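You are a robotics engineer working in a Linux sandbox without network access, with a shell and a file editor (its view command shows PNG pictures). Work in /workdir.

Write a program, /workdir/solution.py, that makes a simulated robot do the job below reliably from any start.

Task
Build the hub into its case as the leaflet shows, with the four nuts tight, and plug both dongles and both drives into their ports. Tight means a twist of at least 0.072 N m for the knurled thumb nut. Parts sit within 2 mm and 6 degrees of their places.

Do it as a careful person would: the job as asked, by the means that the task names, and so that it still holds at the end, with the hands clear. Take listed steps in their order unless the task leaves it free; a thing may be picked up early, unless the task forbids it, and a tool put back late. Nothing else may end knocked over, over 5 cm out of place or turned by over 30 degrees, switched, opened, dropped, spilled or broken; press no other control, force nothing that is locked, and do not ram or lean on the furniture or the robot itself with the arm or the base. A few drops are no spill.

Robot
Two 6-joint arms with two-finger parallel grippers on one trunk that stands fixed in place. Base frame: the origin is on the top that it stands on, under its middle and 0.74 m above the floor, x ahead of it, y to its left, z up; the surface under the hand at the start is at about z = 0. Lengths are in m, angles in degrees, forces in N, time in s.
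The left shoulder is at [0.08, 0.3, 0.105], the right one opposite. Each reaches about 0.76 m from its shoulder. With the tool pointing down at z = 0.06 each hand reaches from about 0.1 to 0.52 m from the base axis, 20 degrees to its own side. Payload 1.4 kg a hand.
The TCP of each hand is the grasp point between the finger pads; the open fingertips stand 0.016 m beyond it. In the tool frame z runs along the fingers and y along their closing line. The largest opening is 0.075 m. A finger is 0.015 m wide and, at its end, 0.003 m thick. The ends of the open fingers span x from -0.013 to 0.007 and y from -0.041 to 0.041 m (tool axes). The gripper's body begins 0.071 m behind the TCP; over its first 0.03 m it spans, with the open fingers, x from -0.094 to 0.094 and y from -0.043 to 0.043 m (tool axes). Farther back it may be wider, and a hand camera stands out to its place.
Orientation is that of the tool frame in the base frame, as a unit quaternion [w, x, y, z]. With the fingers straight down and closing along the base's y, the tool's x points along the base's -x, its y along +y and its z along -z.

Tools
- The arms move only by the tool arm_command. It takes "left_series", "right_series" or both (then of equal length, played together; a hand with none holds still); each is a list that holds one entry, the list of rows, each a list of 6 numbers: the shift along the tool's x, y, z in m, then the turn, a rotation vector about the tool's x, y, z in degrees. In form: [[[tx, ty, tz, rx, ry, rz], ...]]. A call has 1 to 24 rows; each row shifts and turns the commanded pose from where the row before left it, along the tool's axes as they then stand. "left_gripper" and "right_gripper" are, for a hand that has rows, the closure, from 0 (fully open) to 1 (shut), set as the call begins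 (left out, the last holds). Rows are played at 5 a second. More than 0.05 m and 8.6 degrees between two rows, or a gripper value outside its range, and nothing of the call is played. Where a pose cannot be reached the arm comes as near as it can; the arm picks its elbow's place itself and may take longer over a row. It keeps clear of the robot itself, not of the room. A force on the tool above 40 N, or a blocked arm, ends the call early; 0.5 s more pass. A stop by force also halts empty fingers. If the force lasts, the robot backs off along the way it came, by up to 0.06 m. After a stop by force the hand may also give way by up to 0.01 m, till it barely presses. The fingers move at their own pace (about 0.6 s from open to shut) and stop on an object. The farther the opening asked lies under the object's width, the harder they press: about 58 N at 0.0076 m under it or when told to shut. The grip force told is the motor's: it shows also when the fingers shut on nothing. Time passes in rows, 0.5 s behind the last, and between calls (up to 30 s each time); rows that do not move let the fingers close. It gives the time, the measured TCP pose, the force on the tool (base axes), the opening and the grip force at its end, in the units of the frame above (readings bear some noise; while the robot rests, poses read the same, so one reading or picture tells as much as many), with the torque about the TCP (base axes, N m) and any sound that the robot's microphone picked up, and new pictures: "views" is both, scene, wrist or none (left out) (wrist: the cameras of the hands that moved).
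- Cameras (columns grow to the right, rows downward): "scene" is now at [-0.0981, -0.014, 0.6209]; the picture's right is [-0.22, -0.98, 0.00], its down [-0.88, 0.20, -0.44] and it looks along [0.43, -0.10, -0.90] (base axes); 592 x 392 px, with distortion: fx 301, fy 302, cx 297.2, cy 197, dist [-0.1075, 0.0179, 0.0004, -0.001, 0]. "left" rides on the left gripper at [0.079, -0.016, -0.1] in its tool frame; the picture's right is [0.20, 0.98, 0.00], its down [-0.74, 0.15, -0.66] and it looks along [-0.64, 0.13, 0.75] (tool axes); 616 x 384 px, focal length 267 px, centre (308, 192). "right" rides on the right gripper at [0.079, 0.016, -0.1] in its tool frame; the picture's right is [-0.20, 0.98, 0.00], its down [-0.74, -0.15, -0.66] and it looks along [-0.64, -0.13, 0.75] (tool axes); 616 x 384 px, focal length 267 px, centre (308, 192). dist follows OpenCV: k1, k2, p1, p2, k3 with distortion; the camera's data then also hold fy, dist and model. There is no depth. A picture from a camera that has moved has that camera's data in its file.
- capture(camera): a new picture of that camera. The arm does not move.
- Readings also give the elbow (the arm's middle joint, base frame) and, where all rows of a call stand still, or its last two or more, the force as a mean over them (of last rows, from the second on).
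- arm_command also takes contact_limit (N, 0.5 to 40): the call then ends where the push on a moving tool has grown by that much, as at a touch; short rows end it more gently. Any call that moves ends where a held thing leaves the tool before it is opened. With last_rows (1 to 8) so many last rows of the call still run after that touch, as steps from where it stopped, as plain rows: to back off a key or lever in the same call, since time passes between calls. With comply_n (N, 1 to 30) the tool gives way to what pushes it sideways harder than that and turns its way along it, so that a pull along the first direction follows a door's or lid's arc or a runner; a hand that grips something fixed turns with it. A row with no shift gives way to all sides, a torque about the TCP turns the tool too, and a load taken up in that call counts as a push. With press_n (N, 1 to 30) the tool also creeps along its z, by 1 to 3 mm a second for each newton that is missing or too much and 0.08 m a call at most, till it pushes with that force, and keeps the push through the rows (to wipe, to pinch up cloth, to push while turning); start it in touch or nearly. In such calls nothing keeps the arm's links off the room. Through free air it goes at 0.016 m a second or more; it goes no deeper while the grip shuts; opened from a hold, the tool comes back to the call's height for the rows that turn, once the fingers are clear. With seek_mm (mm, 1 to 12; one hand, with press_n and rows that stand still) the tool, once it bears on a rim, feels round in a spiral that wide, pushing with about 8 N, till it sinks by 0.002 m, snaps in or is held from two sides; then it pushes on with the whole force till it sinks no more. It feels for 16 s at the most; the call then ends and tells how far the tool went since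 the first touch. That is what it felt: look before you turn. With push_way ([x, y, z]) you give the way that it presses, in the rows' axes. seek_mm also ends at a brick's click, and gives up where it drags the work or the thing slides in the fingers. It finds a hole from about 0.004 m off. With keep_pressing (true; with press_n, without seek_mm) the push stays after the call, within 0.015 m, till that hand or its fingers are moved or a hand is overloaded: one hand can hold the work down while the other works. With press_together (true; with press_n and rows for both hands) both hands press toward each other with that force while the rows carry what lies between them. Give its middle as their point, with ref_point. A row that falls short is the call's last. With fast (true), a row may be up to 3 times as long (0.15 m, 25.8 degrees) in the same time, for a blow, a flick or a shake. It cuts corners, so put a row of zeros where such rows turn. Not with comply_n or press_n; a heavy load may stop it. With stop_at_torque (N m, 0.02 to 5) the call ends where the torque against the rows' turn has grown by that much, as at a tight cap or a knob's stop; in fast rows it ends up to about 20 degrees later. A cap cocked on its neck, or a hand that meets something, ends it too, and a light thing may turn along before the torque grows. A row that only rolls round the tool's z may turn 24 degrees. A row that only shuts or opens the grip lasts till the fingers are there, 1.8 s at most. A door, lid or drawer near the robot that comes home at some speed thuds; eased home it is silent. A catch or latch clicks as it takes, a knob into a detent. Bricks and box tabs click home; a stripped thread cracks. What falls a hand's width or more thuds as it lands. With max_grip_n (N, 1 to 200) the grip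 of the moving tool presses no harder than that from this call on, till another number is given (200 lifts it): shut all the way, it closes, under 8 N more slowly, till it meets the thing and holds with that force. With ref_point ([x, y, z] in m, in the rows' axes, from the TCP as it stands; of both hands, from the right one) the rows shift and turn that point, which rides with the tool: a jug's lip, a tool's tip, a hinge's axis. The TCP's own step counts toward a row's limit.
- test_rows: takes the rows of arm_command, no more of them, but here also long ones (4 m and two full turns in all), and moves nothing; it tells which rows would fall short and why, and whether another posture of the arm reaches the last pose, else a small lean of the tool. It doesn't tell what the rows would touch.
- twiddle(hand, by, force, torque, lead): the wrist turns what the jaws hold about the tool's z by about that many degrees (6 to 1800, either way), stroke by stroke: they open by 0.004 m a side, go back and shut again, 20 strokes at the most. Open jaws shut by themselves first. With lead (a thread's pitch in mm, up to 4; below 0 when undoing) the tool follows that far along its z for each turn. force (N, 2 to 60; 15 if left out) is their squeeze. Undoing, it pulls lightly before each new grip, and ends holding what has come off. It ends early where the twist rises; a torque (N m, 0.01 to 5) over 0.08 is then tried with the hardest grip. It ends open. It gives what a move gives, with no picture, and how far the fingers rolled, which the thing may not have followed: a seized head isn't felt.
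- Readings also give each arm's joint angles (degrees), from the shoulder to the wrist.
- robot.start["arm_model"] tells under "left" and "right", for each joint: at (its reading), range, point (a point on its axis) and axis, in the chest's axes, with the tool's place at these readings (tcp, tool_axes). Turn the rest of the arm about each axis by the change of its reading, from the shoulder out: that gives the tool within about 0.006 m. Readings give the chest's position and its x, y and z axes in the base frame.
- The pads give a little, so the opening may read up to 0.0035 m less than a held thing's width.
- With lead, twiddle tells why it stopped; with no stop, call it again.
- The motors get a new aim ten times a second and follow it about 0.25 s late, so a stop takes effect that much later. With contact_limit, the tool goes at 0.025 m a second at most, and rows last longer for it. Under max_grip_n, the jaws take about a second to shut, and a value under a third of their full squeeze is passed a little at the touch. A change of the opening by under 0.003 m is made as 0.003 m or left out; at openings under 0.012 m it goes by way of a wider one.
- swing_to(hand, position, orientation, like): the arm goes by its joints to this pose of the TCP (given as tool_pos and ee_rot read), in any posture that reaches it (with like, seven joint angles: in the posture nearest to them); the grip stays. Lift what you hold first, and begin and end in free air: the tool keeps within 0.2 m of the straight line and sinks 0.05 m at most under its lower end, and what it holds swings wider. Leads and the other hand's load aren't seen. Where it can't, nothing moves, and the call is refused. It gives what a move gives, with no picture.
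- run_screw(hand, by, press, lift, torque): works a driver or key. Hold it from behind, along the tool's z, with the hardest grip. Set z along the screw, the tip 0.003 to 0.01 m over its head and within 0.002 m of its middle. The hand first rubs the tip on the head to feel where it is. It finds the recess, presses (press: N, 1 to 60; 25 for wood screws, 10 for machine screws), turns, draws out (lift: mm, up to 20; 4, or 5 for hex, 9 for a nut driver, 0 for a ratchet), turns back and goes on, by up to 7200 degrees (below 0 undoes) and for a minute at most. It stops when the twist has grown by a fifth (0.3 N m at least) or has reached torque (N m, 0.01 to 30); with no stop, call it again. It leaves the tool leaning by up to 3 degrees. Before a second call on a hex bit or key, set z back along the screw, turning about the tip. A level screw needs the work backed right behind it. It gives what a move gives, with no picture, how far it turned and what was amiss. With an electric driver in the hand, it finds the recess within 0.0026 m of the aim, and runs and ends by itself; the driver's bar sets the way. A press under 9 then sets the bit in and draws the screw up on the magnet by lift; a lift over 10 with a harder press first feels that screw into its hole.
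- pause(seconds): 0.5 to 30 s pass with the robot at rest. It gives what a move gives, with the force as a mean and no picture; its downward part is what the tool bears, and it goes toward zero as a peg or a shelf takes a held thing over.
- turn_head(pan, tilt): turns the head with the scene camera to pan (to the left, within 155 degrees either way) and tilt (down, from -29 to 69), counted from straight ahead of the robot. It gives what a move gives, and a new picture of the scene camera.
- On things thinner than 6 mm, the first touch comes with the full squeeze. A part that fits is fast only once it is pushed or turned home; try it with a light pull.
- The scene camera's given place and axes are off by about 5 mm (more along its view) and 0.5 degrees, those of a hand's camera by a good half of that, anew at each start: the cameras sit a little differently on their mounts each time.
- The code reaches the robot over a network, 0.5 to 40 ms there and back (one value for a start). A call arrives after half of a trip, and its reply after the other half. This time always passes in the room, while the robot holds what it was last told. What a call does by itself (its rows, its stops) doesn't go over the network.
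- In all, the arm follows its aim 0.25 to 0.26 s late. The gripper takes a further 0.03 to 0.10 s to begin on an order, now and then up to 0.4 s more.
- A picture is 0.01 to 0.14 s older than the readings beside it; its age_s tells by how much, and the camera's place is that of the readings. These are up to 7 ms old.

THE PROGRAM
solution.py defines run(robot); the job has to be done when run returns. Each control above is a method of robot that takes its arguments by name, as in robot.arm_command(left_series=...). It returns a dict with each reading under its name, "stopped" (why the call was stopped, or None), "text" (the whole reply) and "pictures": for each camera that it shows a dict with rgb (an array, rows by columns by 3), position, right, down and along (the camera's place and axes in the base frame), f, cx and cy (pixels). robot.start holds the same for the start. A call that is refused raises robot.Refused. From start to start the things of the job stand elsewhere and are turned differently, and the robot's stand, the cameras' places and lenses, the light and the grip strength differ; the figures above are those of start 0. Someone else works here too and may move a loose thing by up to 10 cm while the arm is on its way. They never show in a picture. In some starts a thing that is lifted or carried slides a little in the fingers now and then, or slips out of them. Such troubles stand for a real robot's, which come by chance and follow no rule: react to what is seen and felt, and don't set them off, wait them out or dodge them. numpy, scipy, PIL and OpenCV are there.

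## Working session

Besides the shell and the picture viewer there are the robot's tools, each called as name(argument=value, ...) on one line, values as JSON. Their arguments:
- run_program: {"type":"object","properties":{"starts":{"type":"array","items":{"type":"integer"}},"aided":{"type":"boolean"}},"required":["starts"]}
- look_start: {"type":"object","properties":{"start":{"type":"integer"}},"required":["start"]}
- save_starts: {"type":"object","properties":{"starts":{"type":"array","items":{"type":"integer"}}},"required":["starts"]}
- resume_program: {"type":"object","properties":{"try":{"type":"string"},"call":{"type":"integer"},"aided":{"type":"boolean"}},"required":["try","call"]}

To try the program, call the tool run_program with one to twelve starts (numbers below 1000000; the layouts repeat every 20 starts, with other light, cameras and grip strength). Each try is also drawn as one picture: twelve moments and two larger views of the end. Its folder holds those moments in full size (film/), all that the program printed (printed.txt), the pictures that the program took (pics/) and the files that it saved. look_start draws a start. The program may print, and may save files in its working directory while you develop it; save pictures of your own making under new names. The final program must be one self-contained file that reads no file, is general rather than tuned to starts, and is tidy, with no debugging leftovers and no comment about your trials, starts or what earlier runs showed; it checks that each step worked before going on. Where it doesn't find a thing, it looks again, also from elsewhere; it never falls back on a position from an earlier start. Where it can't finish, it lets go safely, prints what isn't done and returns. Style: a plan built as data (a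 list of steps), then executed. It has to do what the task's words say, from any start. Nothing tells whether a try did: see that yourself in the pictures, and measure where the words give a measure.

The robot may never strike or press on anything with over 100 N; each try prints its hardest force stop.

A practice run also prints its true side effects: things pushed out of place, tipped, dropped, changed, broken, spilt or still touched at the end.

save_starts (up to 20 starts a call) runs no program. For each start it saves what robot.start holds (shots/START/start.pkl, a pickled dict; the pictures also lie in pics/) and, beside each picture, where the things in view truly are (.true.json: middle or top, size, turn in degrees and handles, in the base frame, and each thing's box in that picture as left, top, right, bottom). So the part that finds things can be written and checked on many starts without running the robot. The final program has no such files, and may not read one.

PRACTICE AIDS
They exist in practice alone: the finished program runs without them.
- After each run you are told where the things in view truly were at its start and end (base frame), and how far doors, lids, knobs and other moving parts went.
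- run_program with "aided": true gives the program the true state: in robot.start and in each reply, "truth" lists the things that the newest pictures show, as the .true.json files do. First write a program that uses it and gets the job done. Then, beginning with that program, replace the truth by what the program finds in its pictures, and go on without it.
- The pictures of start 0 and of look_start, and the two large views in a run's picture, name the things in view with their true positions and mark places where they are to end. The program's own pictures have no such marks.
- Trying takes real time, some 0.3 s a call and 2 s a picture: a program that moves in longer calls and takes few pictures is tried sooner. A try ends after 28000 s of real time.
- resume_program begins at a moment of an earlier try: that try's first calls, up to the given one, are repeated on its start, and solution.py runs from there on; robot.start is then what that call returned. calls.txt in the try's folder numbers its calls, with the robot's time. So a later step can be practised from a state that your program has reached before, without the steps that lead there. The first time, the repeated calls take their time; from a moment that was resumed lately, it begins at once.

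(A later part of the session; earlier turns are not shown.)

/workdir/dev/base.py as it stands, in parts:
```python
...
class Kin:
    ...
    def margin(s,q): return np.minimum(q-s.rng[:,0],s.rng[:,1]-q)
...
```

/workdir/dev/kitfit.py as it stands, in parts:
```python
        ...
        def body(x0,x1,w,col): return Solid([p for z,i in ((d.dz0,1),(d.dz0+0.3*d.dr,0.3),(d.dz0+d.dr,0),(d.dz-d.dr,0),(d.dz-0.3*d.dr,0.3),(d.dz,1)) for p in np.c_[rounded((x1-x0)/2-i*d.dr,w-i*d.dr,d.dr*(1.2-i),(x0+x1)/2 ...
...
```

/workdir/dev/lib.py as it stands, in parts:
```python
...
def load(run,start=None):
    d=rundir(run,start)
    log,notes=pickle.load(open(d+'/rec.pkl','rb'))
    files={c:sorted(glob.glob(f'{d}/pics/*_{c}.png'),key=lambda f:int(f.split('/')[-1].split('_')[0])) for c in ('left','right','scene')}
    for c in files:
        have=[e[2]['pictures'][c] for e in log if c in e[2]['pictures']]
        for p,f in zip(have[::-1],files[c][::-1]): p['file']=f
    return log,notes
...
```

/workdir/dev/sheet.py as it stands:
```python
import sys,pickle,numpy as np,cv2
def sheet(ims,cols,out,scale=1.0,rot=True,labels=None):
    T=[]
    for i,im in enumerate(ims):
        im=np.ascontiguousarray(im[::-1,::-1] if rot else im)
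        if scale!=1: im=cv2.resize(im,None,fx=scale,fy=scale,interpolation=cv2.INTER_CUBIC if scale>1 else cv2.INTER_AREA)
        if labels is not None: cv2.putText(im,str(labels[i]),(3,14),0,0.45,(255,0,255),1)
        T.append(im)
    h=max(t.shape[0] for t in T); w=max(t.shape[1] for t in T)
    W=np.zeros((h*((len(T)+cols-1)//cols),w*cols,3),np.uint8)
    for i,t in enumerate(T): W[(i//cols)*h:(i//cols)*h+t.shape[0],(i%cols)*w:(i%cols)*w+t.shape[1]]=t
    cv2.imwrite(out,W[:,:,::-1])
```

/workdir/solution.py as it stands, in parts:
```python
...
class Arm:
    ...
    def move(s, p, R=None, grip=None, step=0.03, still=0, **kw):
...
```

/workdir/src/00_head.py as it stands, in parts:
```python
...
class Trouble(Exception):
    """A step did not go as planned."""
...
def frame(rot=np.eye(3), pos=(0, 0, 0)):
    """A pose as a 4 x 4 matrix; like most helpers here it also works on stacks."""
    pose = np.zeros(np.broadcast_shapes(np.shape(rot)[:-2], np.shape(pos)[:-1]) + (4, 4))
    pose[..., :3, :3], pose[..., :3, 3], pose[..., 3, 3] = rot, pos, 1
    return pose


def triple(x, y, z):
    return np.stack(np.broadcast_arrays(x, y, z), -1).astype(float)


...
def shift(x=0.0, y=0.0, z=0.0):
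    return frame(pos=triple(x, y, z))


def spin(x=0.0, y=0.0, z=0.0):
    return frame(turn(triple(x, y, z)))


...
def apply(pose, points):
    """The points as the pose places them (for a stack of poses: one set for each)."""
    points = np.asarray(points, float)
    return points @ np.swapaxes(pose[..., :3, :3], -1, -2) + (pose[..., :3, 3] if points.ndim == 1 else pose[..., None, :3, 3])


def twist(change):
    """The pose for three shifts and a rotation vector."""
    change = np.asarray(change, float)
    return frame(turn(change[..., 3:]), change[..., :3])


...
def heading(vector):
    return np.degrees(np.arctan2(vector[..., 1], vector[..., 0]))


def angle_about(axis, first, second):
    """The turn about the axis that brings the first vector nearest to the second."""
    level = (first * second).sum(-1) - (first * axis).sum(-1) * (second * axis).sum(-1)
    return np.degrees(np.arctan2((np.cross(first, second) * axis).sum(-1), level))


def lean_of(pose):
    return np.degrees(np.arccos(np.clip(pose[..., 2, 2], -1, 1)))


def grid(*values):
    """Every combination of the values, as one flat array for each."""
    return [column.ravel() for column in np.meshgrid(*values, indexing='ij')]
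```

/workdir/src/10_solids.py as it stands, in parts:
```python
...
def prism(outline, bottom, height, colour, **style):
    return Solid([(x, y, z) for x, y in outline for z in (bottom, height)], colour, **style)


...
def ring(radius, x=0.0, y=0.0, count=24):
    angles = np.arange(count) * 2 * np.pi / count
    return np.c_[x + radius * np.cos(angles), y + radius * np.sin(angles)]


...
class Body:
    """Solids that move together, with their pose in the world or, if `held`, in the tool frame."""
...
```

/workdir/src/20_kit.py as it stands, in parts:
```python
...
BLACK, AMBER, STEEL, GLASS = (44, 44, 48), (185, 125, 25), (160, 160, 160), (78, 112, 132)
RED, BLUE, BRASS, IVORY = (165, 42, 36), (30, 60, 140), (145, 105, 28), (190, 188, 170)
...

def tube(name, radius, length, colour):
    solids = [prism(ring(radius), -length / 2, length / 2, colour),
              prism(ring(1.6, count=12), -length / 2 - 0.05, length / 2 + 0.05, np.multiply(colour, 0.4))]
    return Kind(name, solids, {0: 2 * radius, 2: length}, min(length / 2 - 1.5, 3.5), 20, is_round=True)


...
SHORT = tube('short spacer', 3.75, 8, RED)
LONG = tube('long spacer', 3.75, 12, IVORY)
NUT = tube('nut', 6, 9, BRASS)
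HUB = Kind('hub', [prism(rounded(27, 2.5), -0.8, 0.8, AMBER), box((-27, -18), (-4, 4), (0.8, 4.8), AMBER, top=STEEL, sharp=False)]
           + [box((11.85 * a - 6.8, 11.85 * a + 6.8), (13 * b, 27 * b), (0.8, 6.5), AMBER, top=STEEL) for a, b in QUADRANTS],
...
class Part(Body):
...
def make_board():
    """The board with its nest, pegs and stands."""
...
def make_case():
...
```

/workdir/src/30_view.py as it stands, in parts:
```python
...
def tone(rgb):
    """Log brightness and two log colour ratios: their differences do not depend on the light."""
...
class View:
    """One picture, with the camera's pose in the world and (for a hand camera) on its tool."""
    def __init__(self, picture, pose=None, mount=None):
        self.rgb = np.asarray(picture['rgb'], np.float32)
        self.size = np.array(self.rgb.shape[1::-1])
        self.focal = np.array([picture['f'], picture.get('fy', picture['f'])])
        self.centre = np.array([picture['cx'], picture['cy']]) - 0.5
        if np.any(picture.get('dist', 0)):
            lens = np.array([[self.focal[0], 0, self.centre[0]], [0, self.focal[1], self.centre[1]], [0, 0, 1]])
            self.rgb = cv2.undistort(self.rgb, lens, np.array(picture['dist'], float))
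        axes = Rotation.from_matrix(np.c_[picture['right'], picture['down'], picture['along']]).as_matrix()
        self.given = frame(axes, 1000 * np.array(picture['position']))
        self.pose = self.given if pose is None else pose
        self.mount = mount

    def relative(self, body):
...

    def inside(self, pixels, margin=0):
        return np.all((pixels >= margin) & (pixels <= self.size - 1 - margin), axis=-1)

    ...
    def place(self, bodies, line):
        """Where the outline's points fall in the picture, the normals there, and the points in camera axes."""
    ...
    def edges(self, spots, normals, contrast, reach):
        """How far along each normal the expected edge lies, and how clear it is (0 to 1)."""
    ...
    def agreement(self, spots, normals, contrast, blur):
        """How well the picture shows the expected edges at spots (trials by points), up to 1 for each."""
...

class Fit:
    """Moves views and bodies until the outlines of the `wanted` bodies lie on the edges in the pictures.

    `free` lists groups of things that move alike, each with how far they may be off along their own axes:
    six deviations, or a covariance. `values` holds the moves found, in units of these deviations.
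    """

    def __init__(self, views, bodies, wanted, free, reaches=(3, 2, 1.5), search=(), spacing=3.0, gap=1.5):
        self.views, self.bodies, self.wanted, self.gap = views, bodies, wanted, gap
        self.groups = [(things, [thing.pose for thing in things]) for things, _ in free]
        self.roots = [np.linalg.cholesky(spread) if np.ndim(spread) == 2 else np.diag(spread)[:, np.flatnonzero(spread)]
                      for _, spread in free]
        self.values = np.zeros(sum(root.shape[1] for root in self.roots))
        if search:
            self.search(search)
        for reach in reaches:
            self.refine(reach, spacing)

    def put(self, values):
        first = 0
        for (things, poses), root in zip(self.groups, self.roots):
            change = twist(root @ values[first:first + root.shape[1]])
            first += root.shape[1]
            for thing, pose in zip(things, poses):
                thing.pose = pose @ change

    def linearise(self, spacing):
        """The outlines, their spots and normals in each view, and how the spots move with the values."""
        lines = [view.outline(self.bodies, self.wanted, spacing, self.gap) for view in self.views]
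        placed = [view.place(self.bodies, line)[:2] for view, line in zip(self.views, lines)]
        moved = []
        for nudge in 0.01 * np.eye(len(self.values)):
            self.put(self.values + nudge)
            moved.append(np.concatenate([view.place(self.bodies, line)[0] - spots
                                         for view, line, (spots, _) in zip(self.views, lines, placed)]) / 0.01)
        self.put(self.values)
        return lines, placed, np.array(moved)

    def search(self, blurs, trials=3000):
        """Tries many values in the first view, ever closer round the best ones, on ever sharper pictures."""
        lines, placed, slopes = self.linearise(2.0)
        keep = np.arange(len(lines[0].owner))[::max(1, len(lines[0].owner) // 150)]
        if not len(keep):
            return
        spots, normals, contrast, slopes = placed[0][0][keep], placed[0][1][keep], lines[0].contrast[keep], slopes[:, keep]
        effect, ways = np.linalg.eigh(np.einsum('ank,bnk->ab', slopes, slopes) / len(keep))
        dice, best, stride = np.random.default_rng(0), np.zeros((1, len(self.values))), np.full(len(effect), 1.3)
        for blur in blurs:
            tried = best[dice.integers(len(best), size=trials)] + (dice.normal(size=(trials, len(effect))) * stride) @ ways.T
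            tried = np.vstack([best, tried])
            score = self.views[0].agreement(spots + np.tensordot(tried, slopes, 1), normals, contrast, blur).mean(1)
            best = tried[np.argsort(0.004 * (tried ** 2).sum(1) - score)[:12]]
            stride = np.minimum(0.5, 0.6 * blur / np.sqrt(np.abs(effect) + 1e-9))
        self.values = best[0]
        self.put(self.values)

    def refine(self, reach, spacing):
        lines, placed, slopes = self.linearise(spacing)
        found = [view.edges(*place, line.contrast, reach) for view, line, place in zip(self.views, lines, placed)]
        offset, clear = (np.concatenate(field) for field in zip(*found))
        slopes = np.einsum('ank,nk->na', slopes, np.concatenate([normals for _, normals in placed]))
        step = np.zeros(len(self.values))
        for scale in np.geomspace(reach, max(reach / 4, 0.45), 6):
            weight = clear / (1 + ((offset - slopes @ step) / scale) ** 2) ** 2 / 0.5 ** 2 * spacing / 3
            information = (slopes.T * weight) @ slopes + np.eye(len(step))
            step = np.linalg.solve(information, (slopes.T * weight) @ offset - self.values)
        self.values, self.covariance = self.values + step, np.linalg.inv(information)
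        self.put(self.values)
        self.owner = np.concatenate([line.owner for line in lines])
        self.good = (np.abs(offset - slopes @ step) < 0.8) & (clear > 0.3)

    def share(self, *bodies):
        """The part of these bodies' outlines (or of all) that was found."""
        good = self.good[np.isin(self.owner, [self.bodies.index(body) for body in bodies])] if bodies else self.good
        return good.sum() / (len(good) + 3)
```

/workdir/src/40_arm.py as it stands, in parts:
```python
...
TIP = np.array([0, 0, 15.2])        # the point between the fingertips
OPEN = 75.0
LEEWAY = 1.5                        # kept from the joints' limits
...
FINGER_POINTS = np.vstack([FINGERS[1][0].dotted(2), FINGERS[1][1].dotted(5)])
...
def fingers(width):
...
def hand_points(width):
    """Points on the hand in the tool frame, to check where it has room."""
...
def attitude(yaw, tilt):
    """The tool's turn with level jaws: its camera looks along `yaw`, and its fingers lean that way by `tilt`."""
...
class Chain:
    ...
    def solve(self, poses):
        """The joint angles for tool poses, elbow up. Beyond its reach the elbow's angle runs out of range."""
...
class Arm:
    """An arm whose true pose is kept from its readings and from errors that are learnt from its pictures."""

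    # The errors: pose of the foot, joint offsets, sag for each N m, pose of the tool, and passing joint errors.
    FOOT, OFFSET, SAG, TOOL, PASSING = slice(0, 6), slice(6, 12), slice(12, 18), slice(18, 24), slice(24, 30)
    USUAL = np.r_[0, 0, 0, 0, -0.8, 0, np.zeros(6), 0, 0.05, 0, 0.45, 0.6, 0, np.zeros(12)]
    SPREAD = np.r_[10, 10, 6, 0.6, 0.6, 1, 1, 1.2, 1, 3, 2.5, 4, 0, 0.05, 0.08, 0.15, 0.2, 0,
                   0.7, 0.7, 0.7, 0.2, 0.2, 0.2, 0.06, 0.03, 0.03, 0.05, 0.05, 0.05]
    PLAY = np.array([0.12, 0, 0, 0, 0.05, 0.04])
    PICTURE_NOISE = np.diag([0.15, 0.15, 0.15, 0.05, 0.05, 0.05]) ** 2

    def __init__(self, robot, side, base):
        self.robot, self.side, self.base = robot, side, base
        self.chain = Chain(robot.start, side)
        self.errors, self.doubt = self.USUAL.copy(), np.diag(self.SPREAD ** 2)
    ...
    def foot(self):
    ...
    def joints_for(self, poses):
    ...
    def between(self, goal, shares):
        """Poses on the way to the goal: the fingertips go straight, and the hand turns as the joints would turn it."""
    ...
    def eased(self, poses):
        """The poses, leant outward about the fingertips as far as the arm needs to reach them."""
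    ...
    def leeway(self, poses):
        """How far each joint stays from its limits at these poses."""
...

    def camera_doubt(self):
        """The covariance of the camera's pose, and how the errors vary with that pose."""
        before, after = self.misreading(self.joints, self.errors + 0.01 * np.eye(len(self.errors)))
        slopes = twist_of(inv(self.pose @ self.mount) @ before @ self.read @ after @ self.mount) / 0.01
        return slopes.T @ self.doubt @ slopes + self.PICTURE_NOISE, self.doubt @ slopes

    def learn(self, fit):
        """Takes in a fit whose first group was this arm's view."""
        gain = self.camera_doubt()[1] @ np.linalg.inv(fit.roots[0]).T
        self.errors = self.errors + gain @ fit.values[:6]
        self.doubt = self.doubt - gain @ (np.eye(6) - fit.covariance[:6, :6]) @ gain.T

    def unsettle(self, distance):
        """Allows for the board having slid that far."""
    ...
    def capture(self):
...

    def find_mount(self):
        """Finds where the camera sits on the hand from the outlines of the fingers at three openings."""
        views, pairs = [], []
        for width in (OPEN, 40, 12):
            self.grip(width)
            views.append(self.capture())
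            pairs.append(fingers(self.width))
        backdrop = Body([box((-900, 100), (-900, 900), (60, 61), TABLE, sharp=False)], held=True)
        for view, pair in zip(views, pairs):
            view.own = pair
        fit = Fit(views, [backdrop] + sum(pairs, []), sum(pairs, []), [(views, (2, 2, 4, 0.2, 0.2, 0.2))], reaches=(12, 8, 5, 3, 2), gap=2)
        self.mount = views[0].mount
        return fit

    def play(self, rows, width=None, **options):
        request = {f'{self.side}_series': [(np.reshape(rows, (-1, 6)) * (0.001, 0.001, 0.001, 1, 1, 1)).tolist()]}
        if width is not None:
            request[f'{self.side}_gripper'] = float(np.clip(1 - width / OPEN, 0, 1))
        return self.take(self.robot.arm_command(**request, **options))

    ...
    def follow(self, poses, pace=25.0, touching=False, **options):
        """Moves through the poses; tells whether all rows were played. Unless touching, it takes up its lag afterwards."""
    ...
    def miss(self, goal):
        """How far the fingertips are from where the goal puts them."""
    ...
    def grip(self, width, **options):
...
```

```bash
cd /workdir && python - <<'E'
s=open('src/30_view.py').read()
i=s.index('class Fit:')
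s=s[:i]+'''class Fit:
    """Moves the view or bodies until the outlines of the `wanted` bodies lie on the edges in the picture.

    `free` maps each thing that may move to how far it may be off along its own axes: six deviations, or a
    covariance. `values` holds the moves found, in units of these deviations.
    """

    def __init__(self, view, bodies, wanted, free, reaches=(3, 2, 1.5), search=(), spacing=3.0, gap=1.5):
        self.view, self.bodies, self.wanted, self.gap = view, bodies, wanted, gap
        self.poses = {thing: thing.pose for thing in free}
        self.roots = [np.linalg.cholesky(spread) if np.ndim(spread) == 2 else np.diag(spread)[:, np.flatnonzero(spread)]
                      for spread in free.values()]
        self.values = np.zeros(sum(root.shape[1] for root in self.roots))
        if search:
            self.search(search)
        for reach in reaches:
            self.refine(reach, spacing)

    def put(self, values):
        first = 0
        for (thing, pose), root in zip(self.poses.items(), self.roots):
            thing.pose = pose @ twist(root @ values[first:first + root.shape[1]])
            first += root.shape[1]

    def undo(self):
        self.put(0 * self.values)

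    def linearise(self, spacing):
        """The outline, its spots and normals in the picture, and how the spots move with the values."""
        line = self.view.outline(self.bodies, self.wanted, spacing, self.gap)
        spots, normals, _ = self.view.place(self.bodies, line)
        slopes = np.zeros((len(self.values),) + spots.shape)
        for k, nudge in enumerate(0.01 * np.eye(len(self.values))):
            self.put(self.values + nudge)
            slopes[k] = (self.view.place(self.bodies, line)[0] - spots) / 0.01
        self.put(self.values)
        return line, spots, normals, slopes

    def search(self, blurs, trials=3000):
        """Tries many values, ever closer round the best ones, on ever sharper pictures."""
        line, spots, normals, slopes = self.linearise(2.0)
        if not len(spots):
            return
        some = slice(None, None, len(spots) // 150 + 1)
        spots, normals, contrast, slopes = spots[some], normals[some], line.contrast[some], slopes[:, some]
        effect, ways = np.linalg.eigh(np.einsum('ank,bnk->ab', slopes, slopes) / len(spots))
        dice, best, stride = np.random.default_rng(0), np.zeros((1, len(effect))), np.full(len(effect), 1.3)
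        for blur in blurs:
            tried = best[dice.integers(len(best), size=trials)] + (dice.normal(size=(trials, len(effect))) * stride) @ ways.T
            tried = np.vstack([best, tried])
            score = self.view.agreement(spots + np.tensordot(tried, slopes, 1), normals, contrast, blur).mean(1)
            best = tried[np.argsort(0.004 * (tried ** 2).sum(1) - score)[:12]]
            stride = np.minimum(0.5, 0.6 * blur / np.sqrt(np.abs(effect) + 1e-9))
        self.values = best[0]
        self.put(self.values)

    def refine(self, reach, spacing):
        line, spots, normals, slopes = self.linearise(spacing)
        offset, clear = self.view.edges(spots, normals, line.contrast, reach)
        slopes = np.einsum('ank,nk->na', slopes, normals)
        step = np.zeros(len(self.values))
        for scale in np.geomspace(reach, max(reach / 4, 0.45), 6):
            weight = clear / (1 + ((offset - slopes @ step) / scale) ** 2) ** 2 / 0.5 ** 2 * spacing / 3
            information = (slopes.T * weight) @ slopes + np.eye(len(step))
            step = np.linalg.solve(information, (slopes.T * weight) @ offset - self.values)
        self.values, self.covariance = self.values + step, np.linalg.inv(information)
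        self.put(self.values)
        self.owner, self.good = line.owner, (np.abs(offset - slopes @ step) < 0.8) & (clear > 0.3)
        self.share = self.good.sum() / (len(self.good) + 3)


'''
open('src/30_view.py','w').write(s)
s=open('src/40_arm.py').read()
i=s.index('    def find_mount'); j=s.index('    def play(')
s=s[:i]+'''    def find_mount(self):
        """Finds where the camera sits on the hand from the outlines of the fingers at three openings."""
        backdrop = Body([box((-900, 100), (-900, 900), (60, 61), TABLE, sharp=False)])
        doubt = np.diag([2, 2, 4, 0.2, 0.2, 0.2]) ** 2
        for width, reaches in ((OPEN, (14, 9, 5, 3, 2)), (12, (4, 3, 2)), (40, (3, 2))):
            self.grip(width)
            view, pair = self.capture(), [Body(finger.solids, finger.pose) for finger in fingers(self.width)]
            view.pose = self.mount
            fit = Fit(view, pair + [backdrop], pair, {view: doubt}, reaches, gap=2)
            self.mount, doubt = view.pose, fit.roots[0] @ fit.covariance @ fit.roots[0].T

'''+s[j:]
s=s.replace("Takes in a fit whose first group was this arm's view.","Takes in a fit in which this arm's view was the first free thing.")
open('src/40_arm.py','w').write(s)
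E
cat > src/50_bench.py <<'E'
# ---------------------------------------------------------------- the bench


class Terrain:
    """The height of what stands on the bench, on a 1 mm grid, with everything widened by a margin."""

    CORNER, SIZE = np.array([-450, -650]), np.array([800, 1300])

    def __init__(self, bodies, margin):
        self.heights = np.zeros(self.SIZE[::-1], np.float32)
        pieces = [apply(body.pose, solid.points) for body in bodies for solid in body.solids]
        for points in sorted(pieces, key=lambda points: points[:, 2].max()):
            outline = cv2.convexHull(np.round(8 * (points[:, :2] - self.CORNER)).astype(np.int32))
            cv2.fillConvexPoly(self.heights, outline, points[:, 2].max(), shift=3)
            cv2.polylines(self.heights, [outline], True, points[:, 2].max(), round(2 * margin) + 1, shift=3)
        leaflet = 1.37 * (np.arange(self.SIZE[0]) + self.CORNER[0] - BOARD[0] - 10 + margin)
        np.maximum(self.heights, leaflet.astype(np.float32), out=self.heights)

    def room(self, poses, points):
        """For each pose, how high the lowest of the points stays above what is under it."""
        if len(poses) > 200:
            return np.concatenate([self.room(some, points) for some in np.array_split(poses, len(poses) // 100)])
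        placed = apply(poses, points)
        cells = np.clip(placed[..., :2] - self.CORNER + 0.5, 0, self.SIZE - 1).astype(int)
        return (placed[..., 2] - self.heights[cells[..., 1], cells[..., 0]]).min(-1)


def ground_at(point):
    return np.where(np.all(np.abs(point[..., :2]) < BOARD, axis=-1), MAT, 0.0)


class Bench:
    """What is known of the board, the parts and the arms; it looks, and moves the arms through free air."""

    def __init__(self, robot):
        self.robot = robot
        self.table = Body([box((-2000, 2000), (-2000, 2000), (-9, 0), TABLE, sharp=False)])
        self.board, self.case = make_board(), make_case()
        self.loose = [Part(kind, pose) for kind, pose in STANDS]
        base = self.find_base(robot.start['pictures']['scene'])
        self.arms = [Arm(robot, side, base) for side in ('left', 'right')]

    def find_base(self, picture):
        """Where the robot stands in the world frame, from the green mat in the scene camera's picture."""
        view = View(picture)
        tones = tone(cv2.GaussianBlur(view.rgb, (0, 0), 1))
        count, labels, stats, _ = cv2.connectedComponentsWithStats(np.uint8((tones[..., 1] < -0.15) & (tones[..., 2] < -0.05)))
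        if count < 2:
            raise Trouble('the board is not in view')
        pixels = np.argwhere(labels == 1 + stats[1:, cv2.CC_STAT_AREA].argmax())[:, ::-1]
        middle, sides, angle = cv2.minAreaRect(view.on_level(pixels, MAT)[:, :2].astype(np.float32))
        board = shift(*middle) @ spin(z=(angle + 45) % 90 - 45)
        view.pose = inv(board) @ view.given
        fit = Fit(view, [self.table, self.board, self.case], [self.board, self.case], {view: (5, 5, 8, 0.4, 0.4, 1)}, (6, 4, 3, 2), gap=1)
        if fit.share < 0.25:
            raise Trouble('the board is not in view')
        base = view.pose @ inv(view.given)
        level = spin(z=heading(base[:3, 0]))
        return frame(level[:3, :3], -apply(level, inv(base)[:3, 3]) * (1, 1, 0))

    def bodies(self, arm):
        return [self.table, self.board, self.case] + self.loose + fingers(arm.width) + [arm.load] * bool(arm.load)

    def terrain(self, margin, without=None):
        """The kit, the robot's mast, and room for whatever lies on the table further out."""
        mast = Body([prism(ring(50, count=12), 0, 900, BLACK)], self.arms[0].base)
        aside = Body([box((-200, 300), (b * near, b * 700), (0, height), TABLE) for b in SIGNS for near, height in ((295, 65), (460, 145))])
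        return Terrain([self.board, self.case, mast, aside] + [part for part in self.loose if part is not without], margin)

    def look(self, arm):
        """Takes a picture with the hand's camera, and corrects by it where the arm and the case are."""
        view, bodies = arm.capture(), self.bodies(arm)
        marks = [self.board, self.case] + [part for part in self.loose if part.kind not in (NUT, LONG, HUB)]
        for slid in (0, 6, 25):
            before = arm.doubt.copy()
            arm.unsettle(slid)
            doubt = arm.camera_doubt()[0]
            sharp = np.trace(doubt[:3, :3]) + 10 * np.trace(doubt[3:, 3:]) < 6
            self.case.pose = CASE
            fit = Fit(view, bodies, marks, {view: doubt, self.case: (0.4, 0.4, 0, 0, 0, 0.7)}, search=() if sharp else (4, 2, 1))
            if fit.share > 0.4:
                arm.learn(fit)
                view.placed = True
                return view
            fit.undo()
            arm.doubt = before
            if len(fit.good) < 250:
                break
        view.placed = False
        return view

    def travel(self, arm, goal, width=None):
        """Takes the hand up, over all that is in its way, and down to the goal. The other hand makes way."""
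        for other in self.arms:
            if other is not arm and not other.parked:
                self.park(other)
        arm.parked = False
        self.fly(arm, goal, width)

    def park(self, arm):
        outward = 20 * np.sign(arm.foot[1] - arm.base[1, 3])
        self.fly(arm, frame(pos=arm.foot * (1, 1, 0)) @ spin(z=outward) @ shift(250, 0, 190) @ attitude(0, 25))
        arm.parked = True

    def fly(self, arm, goal, width=None):
        points = hand_points(max(arm.width, width or 0))
        if arm.load:
            points = np.vstack([points, apply(arm.load.pose, arm.load.kind.points)])
        terrain = self.terrain(8)
        distance = max(np.linalg.norm(arm.miss(goal)) / 20, np.abs(arm.joints_for(goal) - arm.joints).max() / 6)
        poses = arm.between(goal, np.linspace(0, 1, int(distance) + 2))
        for _ in range(2):
            heights = apply(poses, TIP)[:, 2]
            wanted = heights + np.maximum(0, 8 - terrain.room(poses, points))
            wanted = np.max([wanted, np.r_[wanted[1:], 0], np.r_[0, wanted[:-1]]], 0)
            wanted = np.minimum(np.maximum.accumulate(wanted), np.maximum.accumulate(wanted[::-1])[::-1])
            if wanted.max() > 250:
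                raise Trouble('there is no way for the hand')
            poses = arm.eased(shift(z=wanted - heights) @ poses)
        if not arm.follow([poses[0], *poses, poses[-1], goal], width=width):
            raise Trouble(f'the {arm.side} arm did not get through')

    def viewpoints(self, arm, spots, lowest=75):
        """Poses high over the bench that the arm can take, and how well each shows each of the spots."""
        x, y, z, yaw, tilt, roll = np.random.default_rng(1).uniform((-230, -300, lowest, -180, -40, -20), (170, 300, 135, 180, 20, 20), (4000, 6)).T
        poses = shift(x, y, z) @ attitude(yaw, tilt) @ spin(x=roll) @ frame(pos=-TIP)
        poses = poses[arm.leeway(poses).min(1) > 6]
        poses = poses[self.terrain(25).room(poses, hand_points(0)[::5]) > 25]
        cameras = poses @ arm.mount
        seen = apply(inv(cameras), spots)
        across, down = np.moveaxis(seen[..., :2] / np.maximum(seen[..., 2:], 1), -1, 0)
        free = (np.abs(across) < 1.05) & (np.abs(down) < 0.65) & (np.abs(across) > 0.8 * down + 0.25)
        distance = np.linalg.norm(seen, axis=-1)
        return poses, free * np.clip((cameras[:, None, 2, 3] / distance - 0.45) / 0.3, 0, 1) * np.clip((380 - distance) / 140, 0, 1)

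    def get_bearings(self, arm):
        """Learns the arm's errors from the board's middle, seen from several sides."""
        arm.find_mount()
        poses, worth = self.viewpoints(arm, triple(*grid(np.linspace(-60, 60, 4), np.linspace(-140, 140, 7), 20)), lowest=105)
        worth, joints, placed = worth.mean(1), arm.joints_for(poses), 0
        for _ in range(7):
            best = worth.argmax()
            self.travel(arm, poses[best], width=0)
            placed += self.look(arm).placed
            if placed == 4:
                return
            worth *= np.clip(np.linalg.norm((joints - joints[best]) / (40, 60, 60, 40, 40, 120), axis=1), 0, 1)
        raise Trouble(f'the {arm.side} hand does not find the board')


E
python - <<'E'
s=open('/workdir/src/30_view.py').read()
s=s.replace('''    def inside(self''','''    def on_level(self, pixels, height):
        """Where the pixels' rays meet a level plane."""
        rays = self.rays(pixels) @ self.pose[:3, :3].T
        return self.pose[:3, 3] + rays * (height - self.pose[2, 3]) / np.minimum(rays[..., 2:], -1e-6)

    def inside(self''')
s=s.replace("        self.mount = mount\n","        self.mount, self.placed = mount, False\n")
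open('/workdir/src/30_view.py','w').write(s)
E
cat > /tmp/a.py <<'E'
exec(open('/workdir/dev/lib.py').read())
class R: pass
for s in range(20):
    r=R(); r.start=pickle.load(open(f'shots/{s}/start.pkl','rb'))
    T=json.load(open(f'shots/{s}/pics/000_scene.true.json'))['things']; B=[t for t in T if 'board' in t['name']][0]['centre']
    t=time.time(); b=Bench(r); base=b.arms[0].base
    print(s,base[:2,3]+1000*np.array(B[:2]),heading(base[:3,0]).round(2),round(time.time()-t,2))
a=b.arms[0]
t=time.time(); b.terrain(8); print(time.time()-t)
t=time.time(); p,w=b.viewpoints(a,triple(*grid(np.linspace(-60, 60, 4), np.linspace(-140, 140, 7), 20)),105); print(time.time()-t,len(p),w.mean(1).max(), len(hand_points(10)))
E
OMP_NUM_THREADS=1 python /tmp/a.py
```

```text
0 [ 0.95 -0.6 ] 0.18 0.06
1 [1.25 2.61] -0.38 0.06
2 [ 2.62 -0.78] -0.11 0.06
3 [-1.24  7.27] 0.05 0.06
4 [-5.21  2.13] -0.31 0.05
5 [5.19 3.95] -0.14 0.06
6 [ 0.25 -8.15] 0.32 0.06
7 [-4.14  9.41] 0.46 0.05
8 [15.64 -0.64] -0.06 0.05
9 [6.   2.47] 0.05 0.05
10 [ 2.43 -0.56] 0.12 0.06
11 [6.44 4.24] -0.17 0.06
12 [-0.46  8.4 ] -0.15 0.06
13 [ 3.08 -1.69] -0.07 0.06
14 [-0.06  0.92] 0.45 0.06
15 [2.88 7.49] -0.05 0.06
16 [ 0.74 -2.31] -0.29 0.06
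17 [10.39  3.17] 0.12 0.06
18 [ 9.64 -9.98] 0.75 0.06
19 [6.47 0.54] 0.07 0.06
0.006113767623901367
0.02338862419128418 690 0.6559209504237317 946
```

```bash
cd /workdir && python - <<'E'
s=open('src/30_view.py').read()
s=s.replace('''np.linalg.cholesky(spread) if np.ndim(spread) == 2 else np.diag(spread)[:, np.flatnonzero(spread)]
                      for spread in free.values()]''','''spread if np.ndim(spread) == 2 else np.diag(spread)[:, np.flatnonzero(spread)] for spread in free.values()]''')
s=s.replace('''how far it may be off along its own axes: six deviations, or a
    covariance. `values`''','''how far it may be off: six deviations along and about its own
    axes, or several mixtures of these as columns. `values`''')
open('src/30_view.py','w').write(s)
s=open('src/40_arm.py').read()
s=s.replace('''        doubt = np.diag([2, 2, 4, 0.2, 0.2, 0.2]) ** 2
''','''        spread = (2, 2, 4, 0.2, 0.2, 0.2)
''').replace("{view: doubt}, reaches, gap=2)","{view: spread}, reaches, gap=2)").replace("self.mount, doubt = view.pose, fit.roots[0] @ fit.covariance @ fit.roots[0].T","self.mount, spread = view.pose, fit.roots[0] @ np.linalg.cholesky(fit.covariance)")
s=s.replace('''    def camera_doubt(self):
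        """The covariance of the camera's pose, and how the errors vary with that pose."""''','''    def camera_spread(self):
        """How far the camera may be off (the root of its covariance), and how the errors go with that."""''')
s=s.replace("        return slopes.T @ self.doubt @ slopes + self.PICTURE_NOISE, self.doubt @ slopes","        spread = np.linalg.cholesky(slopes.T @ self.doubt @ slopes + self.PICTURE_NOISE)\n        return spread, self.doubt @ slopes @ np.linalg.inv(spread).T")
s=s.replace("gain = self.camera_doubt()[1] @ np.linalg.inv(fit.roots[0]).T","gain = self.camera_spread()[1]")
s=s.replace("SPREAD = np.r_[10, 10, 6","SPREAD = np.r_[12, 12, 6")
open('src/40_arm.py','w').write(s)
s=open('src/50_bench.py').read()
s=s.replace('''            doubt = arm.camera_doubt()[0]
            sharp = np.trace(doubt[:3, :3]) + 10 * np.trace(doubt[3:, 3:]) < 6
''','''            spread = arm.camera_spread()[0]
            sharp = np.linalg.norm(spread.T * (1, 1, 1, 3, 3, 3)) < 2.5
''').replace("{view: doubt, self.case","{view: spread, self.case").replace("        view.placed = False\n","")
open('src/50_bench.py','w').write(s)
s=open('src/20_kit.py').read()
s=s.replace('''def tube(name, radius, length, colour):''','''def tube(name, radius, length, colour, depth):''').replace("min(length / 2 - 1.5, 3.5)","depth")
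s=s.replace("8, RED)","8, RED, 2.5)").replace("12, IVORY)","12, IVORY, 0.5)").replace("9, BRASS)","9, BRASS, 2.5)")
s=s.replace("box((-27, -18), (-4, 4), (0.8, 4.8), AMBER, top=STEEL, sharp=False)]","box((-27, -18), (-4, 4), (0.8, 4.8), AMBER, top=STEEL, sharp=False),\n                   box((-20, 20), (-12, 12), (0.8, 6), AMBER, sharp=False)]")
open('src/20_kit.py','w').write(s)
E
cat > src/60_moves.py <<'E'
# ---------------------------------------------------------------- choosing grasps

TILTS = np.array([-38, -30, -20, -10, -5, 0, 2.5, 5, 7.5, 10, 15, 20, 25, 30, 38])
YAWS = np.arange(0, 360, 15)
GAP = 4.0               # between an open finger and the part


def is_upright(part):
    return lean_of(part.pose) < 20 or (part.kind.is_round and lean_of(part.pose) > 160)


def lowest(poses, points):
    return apply(poses, points)[..., 2].min(-1)


def pinches(part):
    """The yaws of the tool at which its level jaws can close on the part, each with the part's width there."""
    if part.kind.is_round and is_upright(part):
        return [(yaw, part.kind.widths[0]) for yaw in YAWS]
    widths = part.kind.widths if is_upright(part) else part.kind.all_widths
    return [(heading(part.pose[:3, axis]) + 90 * s, width)
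            for axis, width in widths.items() if abs(part.pose[2, axis]) < 0.2 for s in SIGNS]


def grasps(part, yaws, tilts):
    """The tool's poses for pinching the part."""
    middle, (sine, cosine) = part.pose[:3, 3], (np.sin(np.radians(tilts)), np.cos(np.radians(tilts)))
    depth = min(part.kind.depth if is_upright(part) else 4.5, middle[2] - ground_at(middle) - 0.9)
    return frame(pos=middle) @ attitude(yaws, tilts) @ shift(-3 * sine, 0, (depth - 2.5 * np.abs(sine)) / cosine - TIP[2])


class Move:
    """One way of taking a part: the arm, the tool's pose on the part, the part's width there, and where the part goes."""

    def __init__(self, arm, part, grasp, width, goal, merit):
        self.arm, self.part, self.grasp, self.width, self.goal, self.merit = arm, part, grasp, width, goal, merit


class Planner:
    """Rates the ways in which the arms can move one part."""

    def __init__(self, bench, part):
        self.part, self.arms = part, bench.arms
        self.terrains = [bench.terrain(margin, without=part) for margin in (0.8, 2.2, 5)]
        self.picks = []
        for width in sorted({width for _, width in pinches(part)}):
            yaws, tilts = grid([yaw for yaw, across in pinches(part) if across == width], TILTS)
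            tools = grasps(part, yaws, tilts)
            for arm in self.arms:
                merits = self.rate(arm, tools, width, 6)
                keep = np.isfinite(merits)
                if keep.any():
                    self.picks.append((arm, width, inv(part.pose) @ tools[keep], tilts[keep], merits[keep]))

    def rate(self, arm, tools, width, approach):
        """How good the tool's poses are for the joints and the fingers; minus infinity where they won't do."""
        leeway = np.minimum(arm.leeway(tools), arm.leeway(shift(z=approach) @ tools)).min(1)
        merits = np.where(leeway > LEEWAY, 0.1 * np.minimum(leeway, 12), -np.inf)
        points, fits = np.vstack([hand_points(width + 2 * GAP), hand_points(width)[:2 * len(FINGER_POINTS)]]), np.isfinite(merits)
        for terrain, loss in zip(self.terrains, (np.inf, 4, 1.5)):
            fits[fits] = terrain.room(tools[fits], points) > 0.3
            merits[~fits] -= loss
        return merits

    def best(self, options):
        """The best move among options of (arm, width, grasps, goals, merits), or None."""
        moves = [Move(arm, self.part, holds[k], width, goals[k], merits[k])
                 for arm, width, holds, goals, merits in options if len(merits) for k in [merits.argmax()]]
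        return max((move for move in moves if np.isfinite(move.merit)), key=lambda move: move.merit, default=None)

    def to_seat(self, seat, approach, liking, clear=0.0):
        """A move straight to the seat. `liking` rates the tool's tilt and its pose there."""
        if not is_upright(self.part):
            return None
        seats, options = seat @ spin(z=YAWS if self.part.kind.is_round else [0]), []
        for arm, width, holds, tilts, merits in self.picks:
            pick, way = grid(range(len(holds)), range(len(seats)))
            tools = shift(z=clear) @ seats[way] @ holds[pick]
            merits = merits[pick] + liking(tilts[pick], tools)
            options.append((arm, width, holds[pick], seats[way], merits + self.rate(arm, tools, width, approach)))
        return self.best(options)

    def to_ground(self, spot, arms):
        """A move to a free spot that leaves the part as near to upright as one move can."""
        options, kind = [], self.part.kind
        for arm, width, holds, tilts, merits in self.picks:
            up = holds[:, 2, :3]
            swing = angle_about(np.array([0, 1, 0]), up, attitude(0, tilts)[:, 2, :3])
            if kind.is_round:
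                swing = (swing + 90) % 180 - 90
            pick, yaws, way = grid(range(len(holds)), YAWS, (-1, 0, 1))
            if arm in arms:
                options.append(None)
        return self.best(options)


E
cat > dev/build.sh <<'E'
#!/bin/bash
# dev/build.sh [final | extra dev files ...]
cd /workdir
if [ "$1" = final ]; then cat src/*.py > solution.py; else cat src/*.py dev/harness.py "$@" > solution.py; fi
python -m py_compile solution.py && wc -l solution.py
E
chmod +x dev/build.sh
```

```text
(no output)
```

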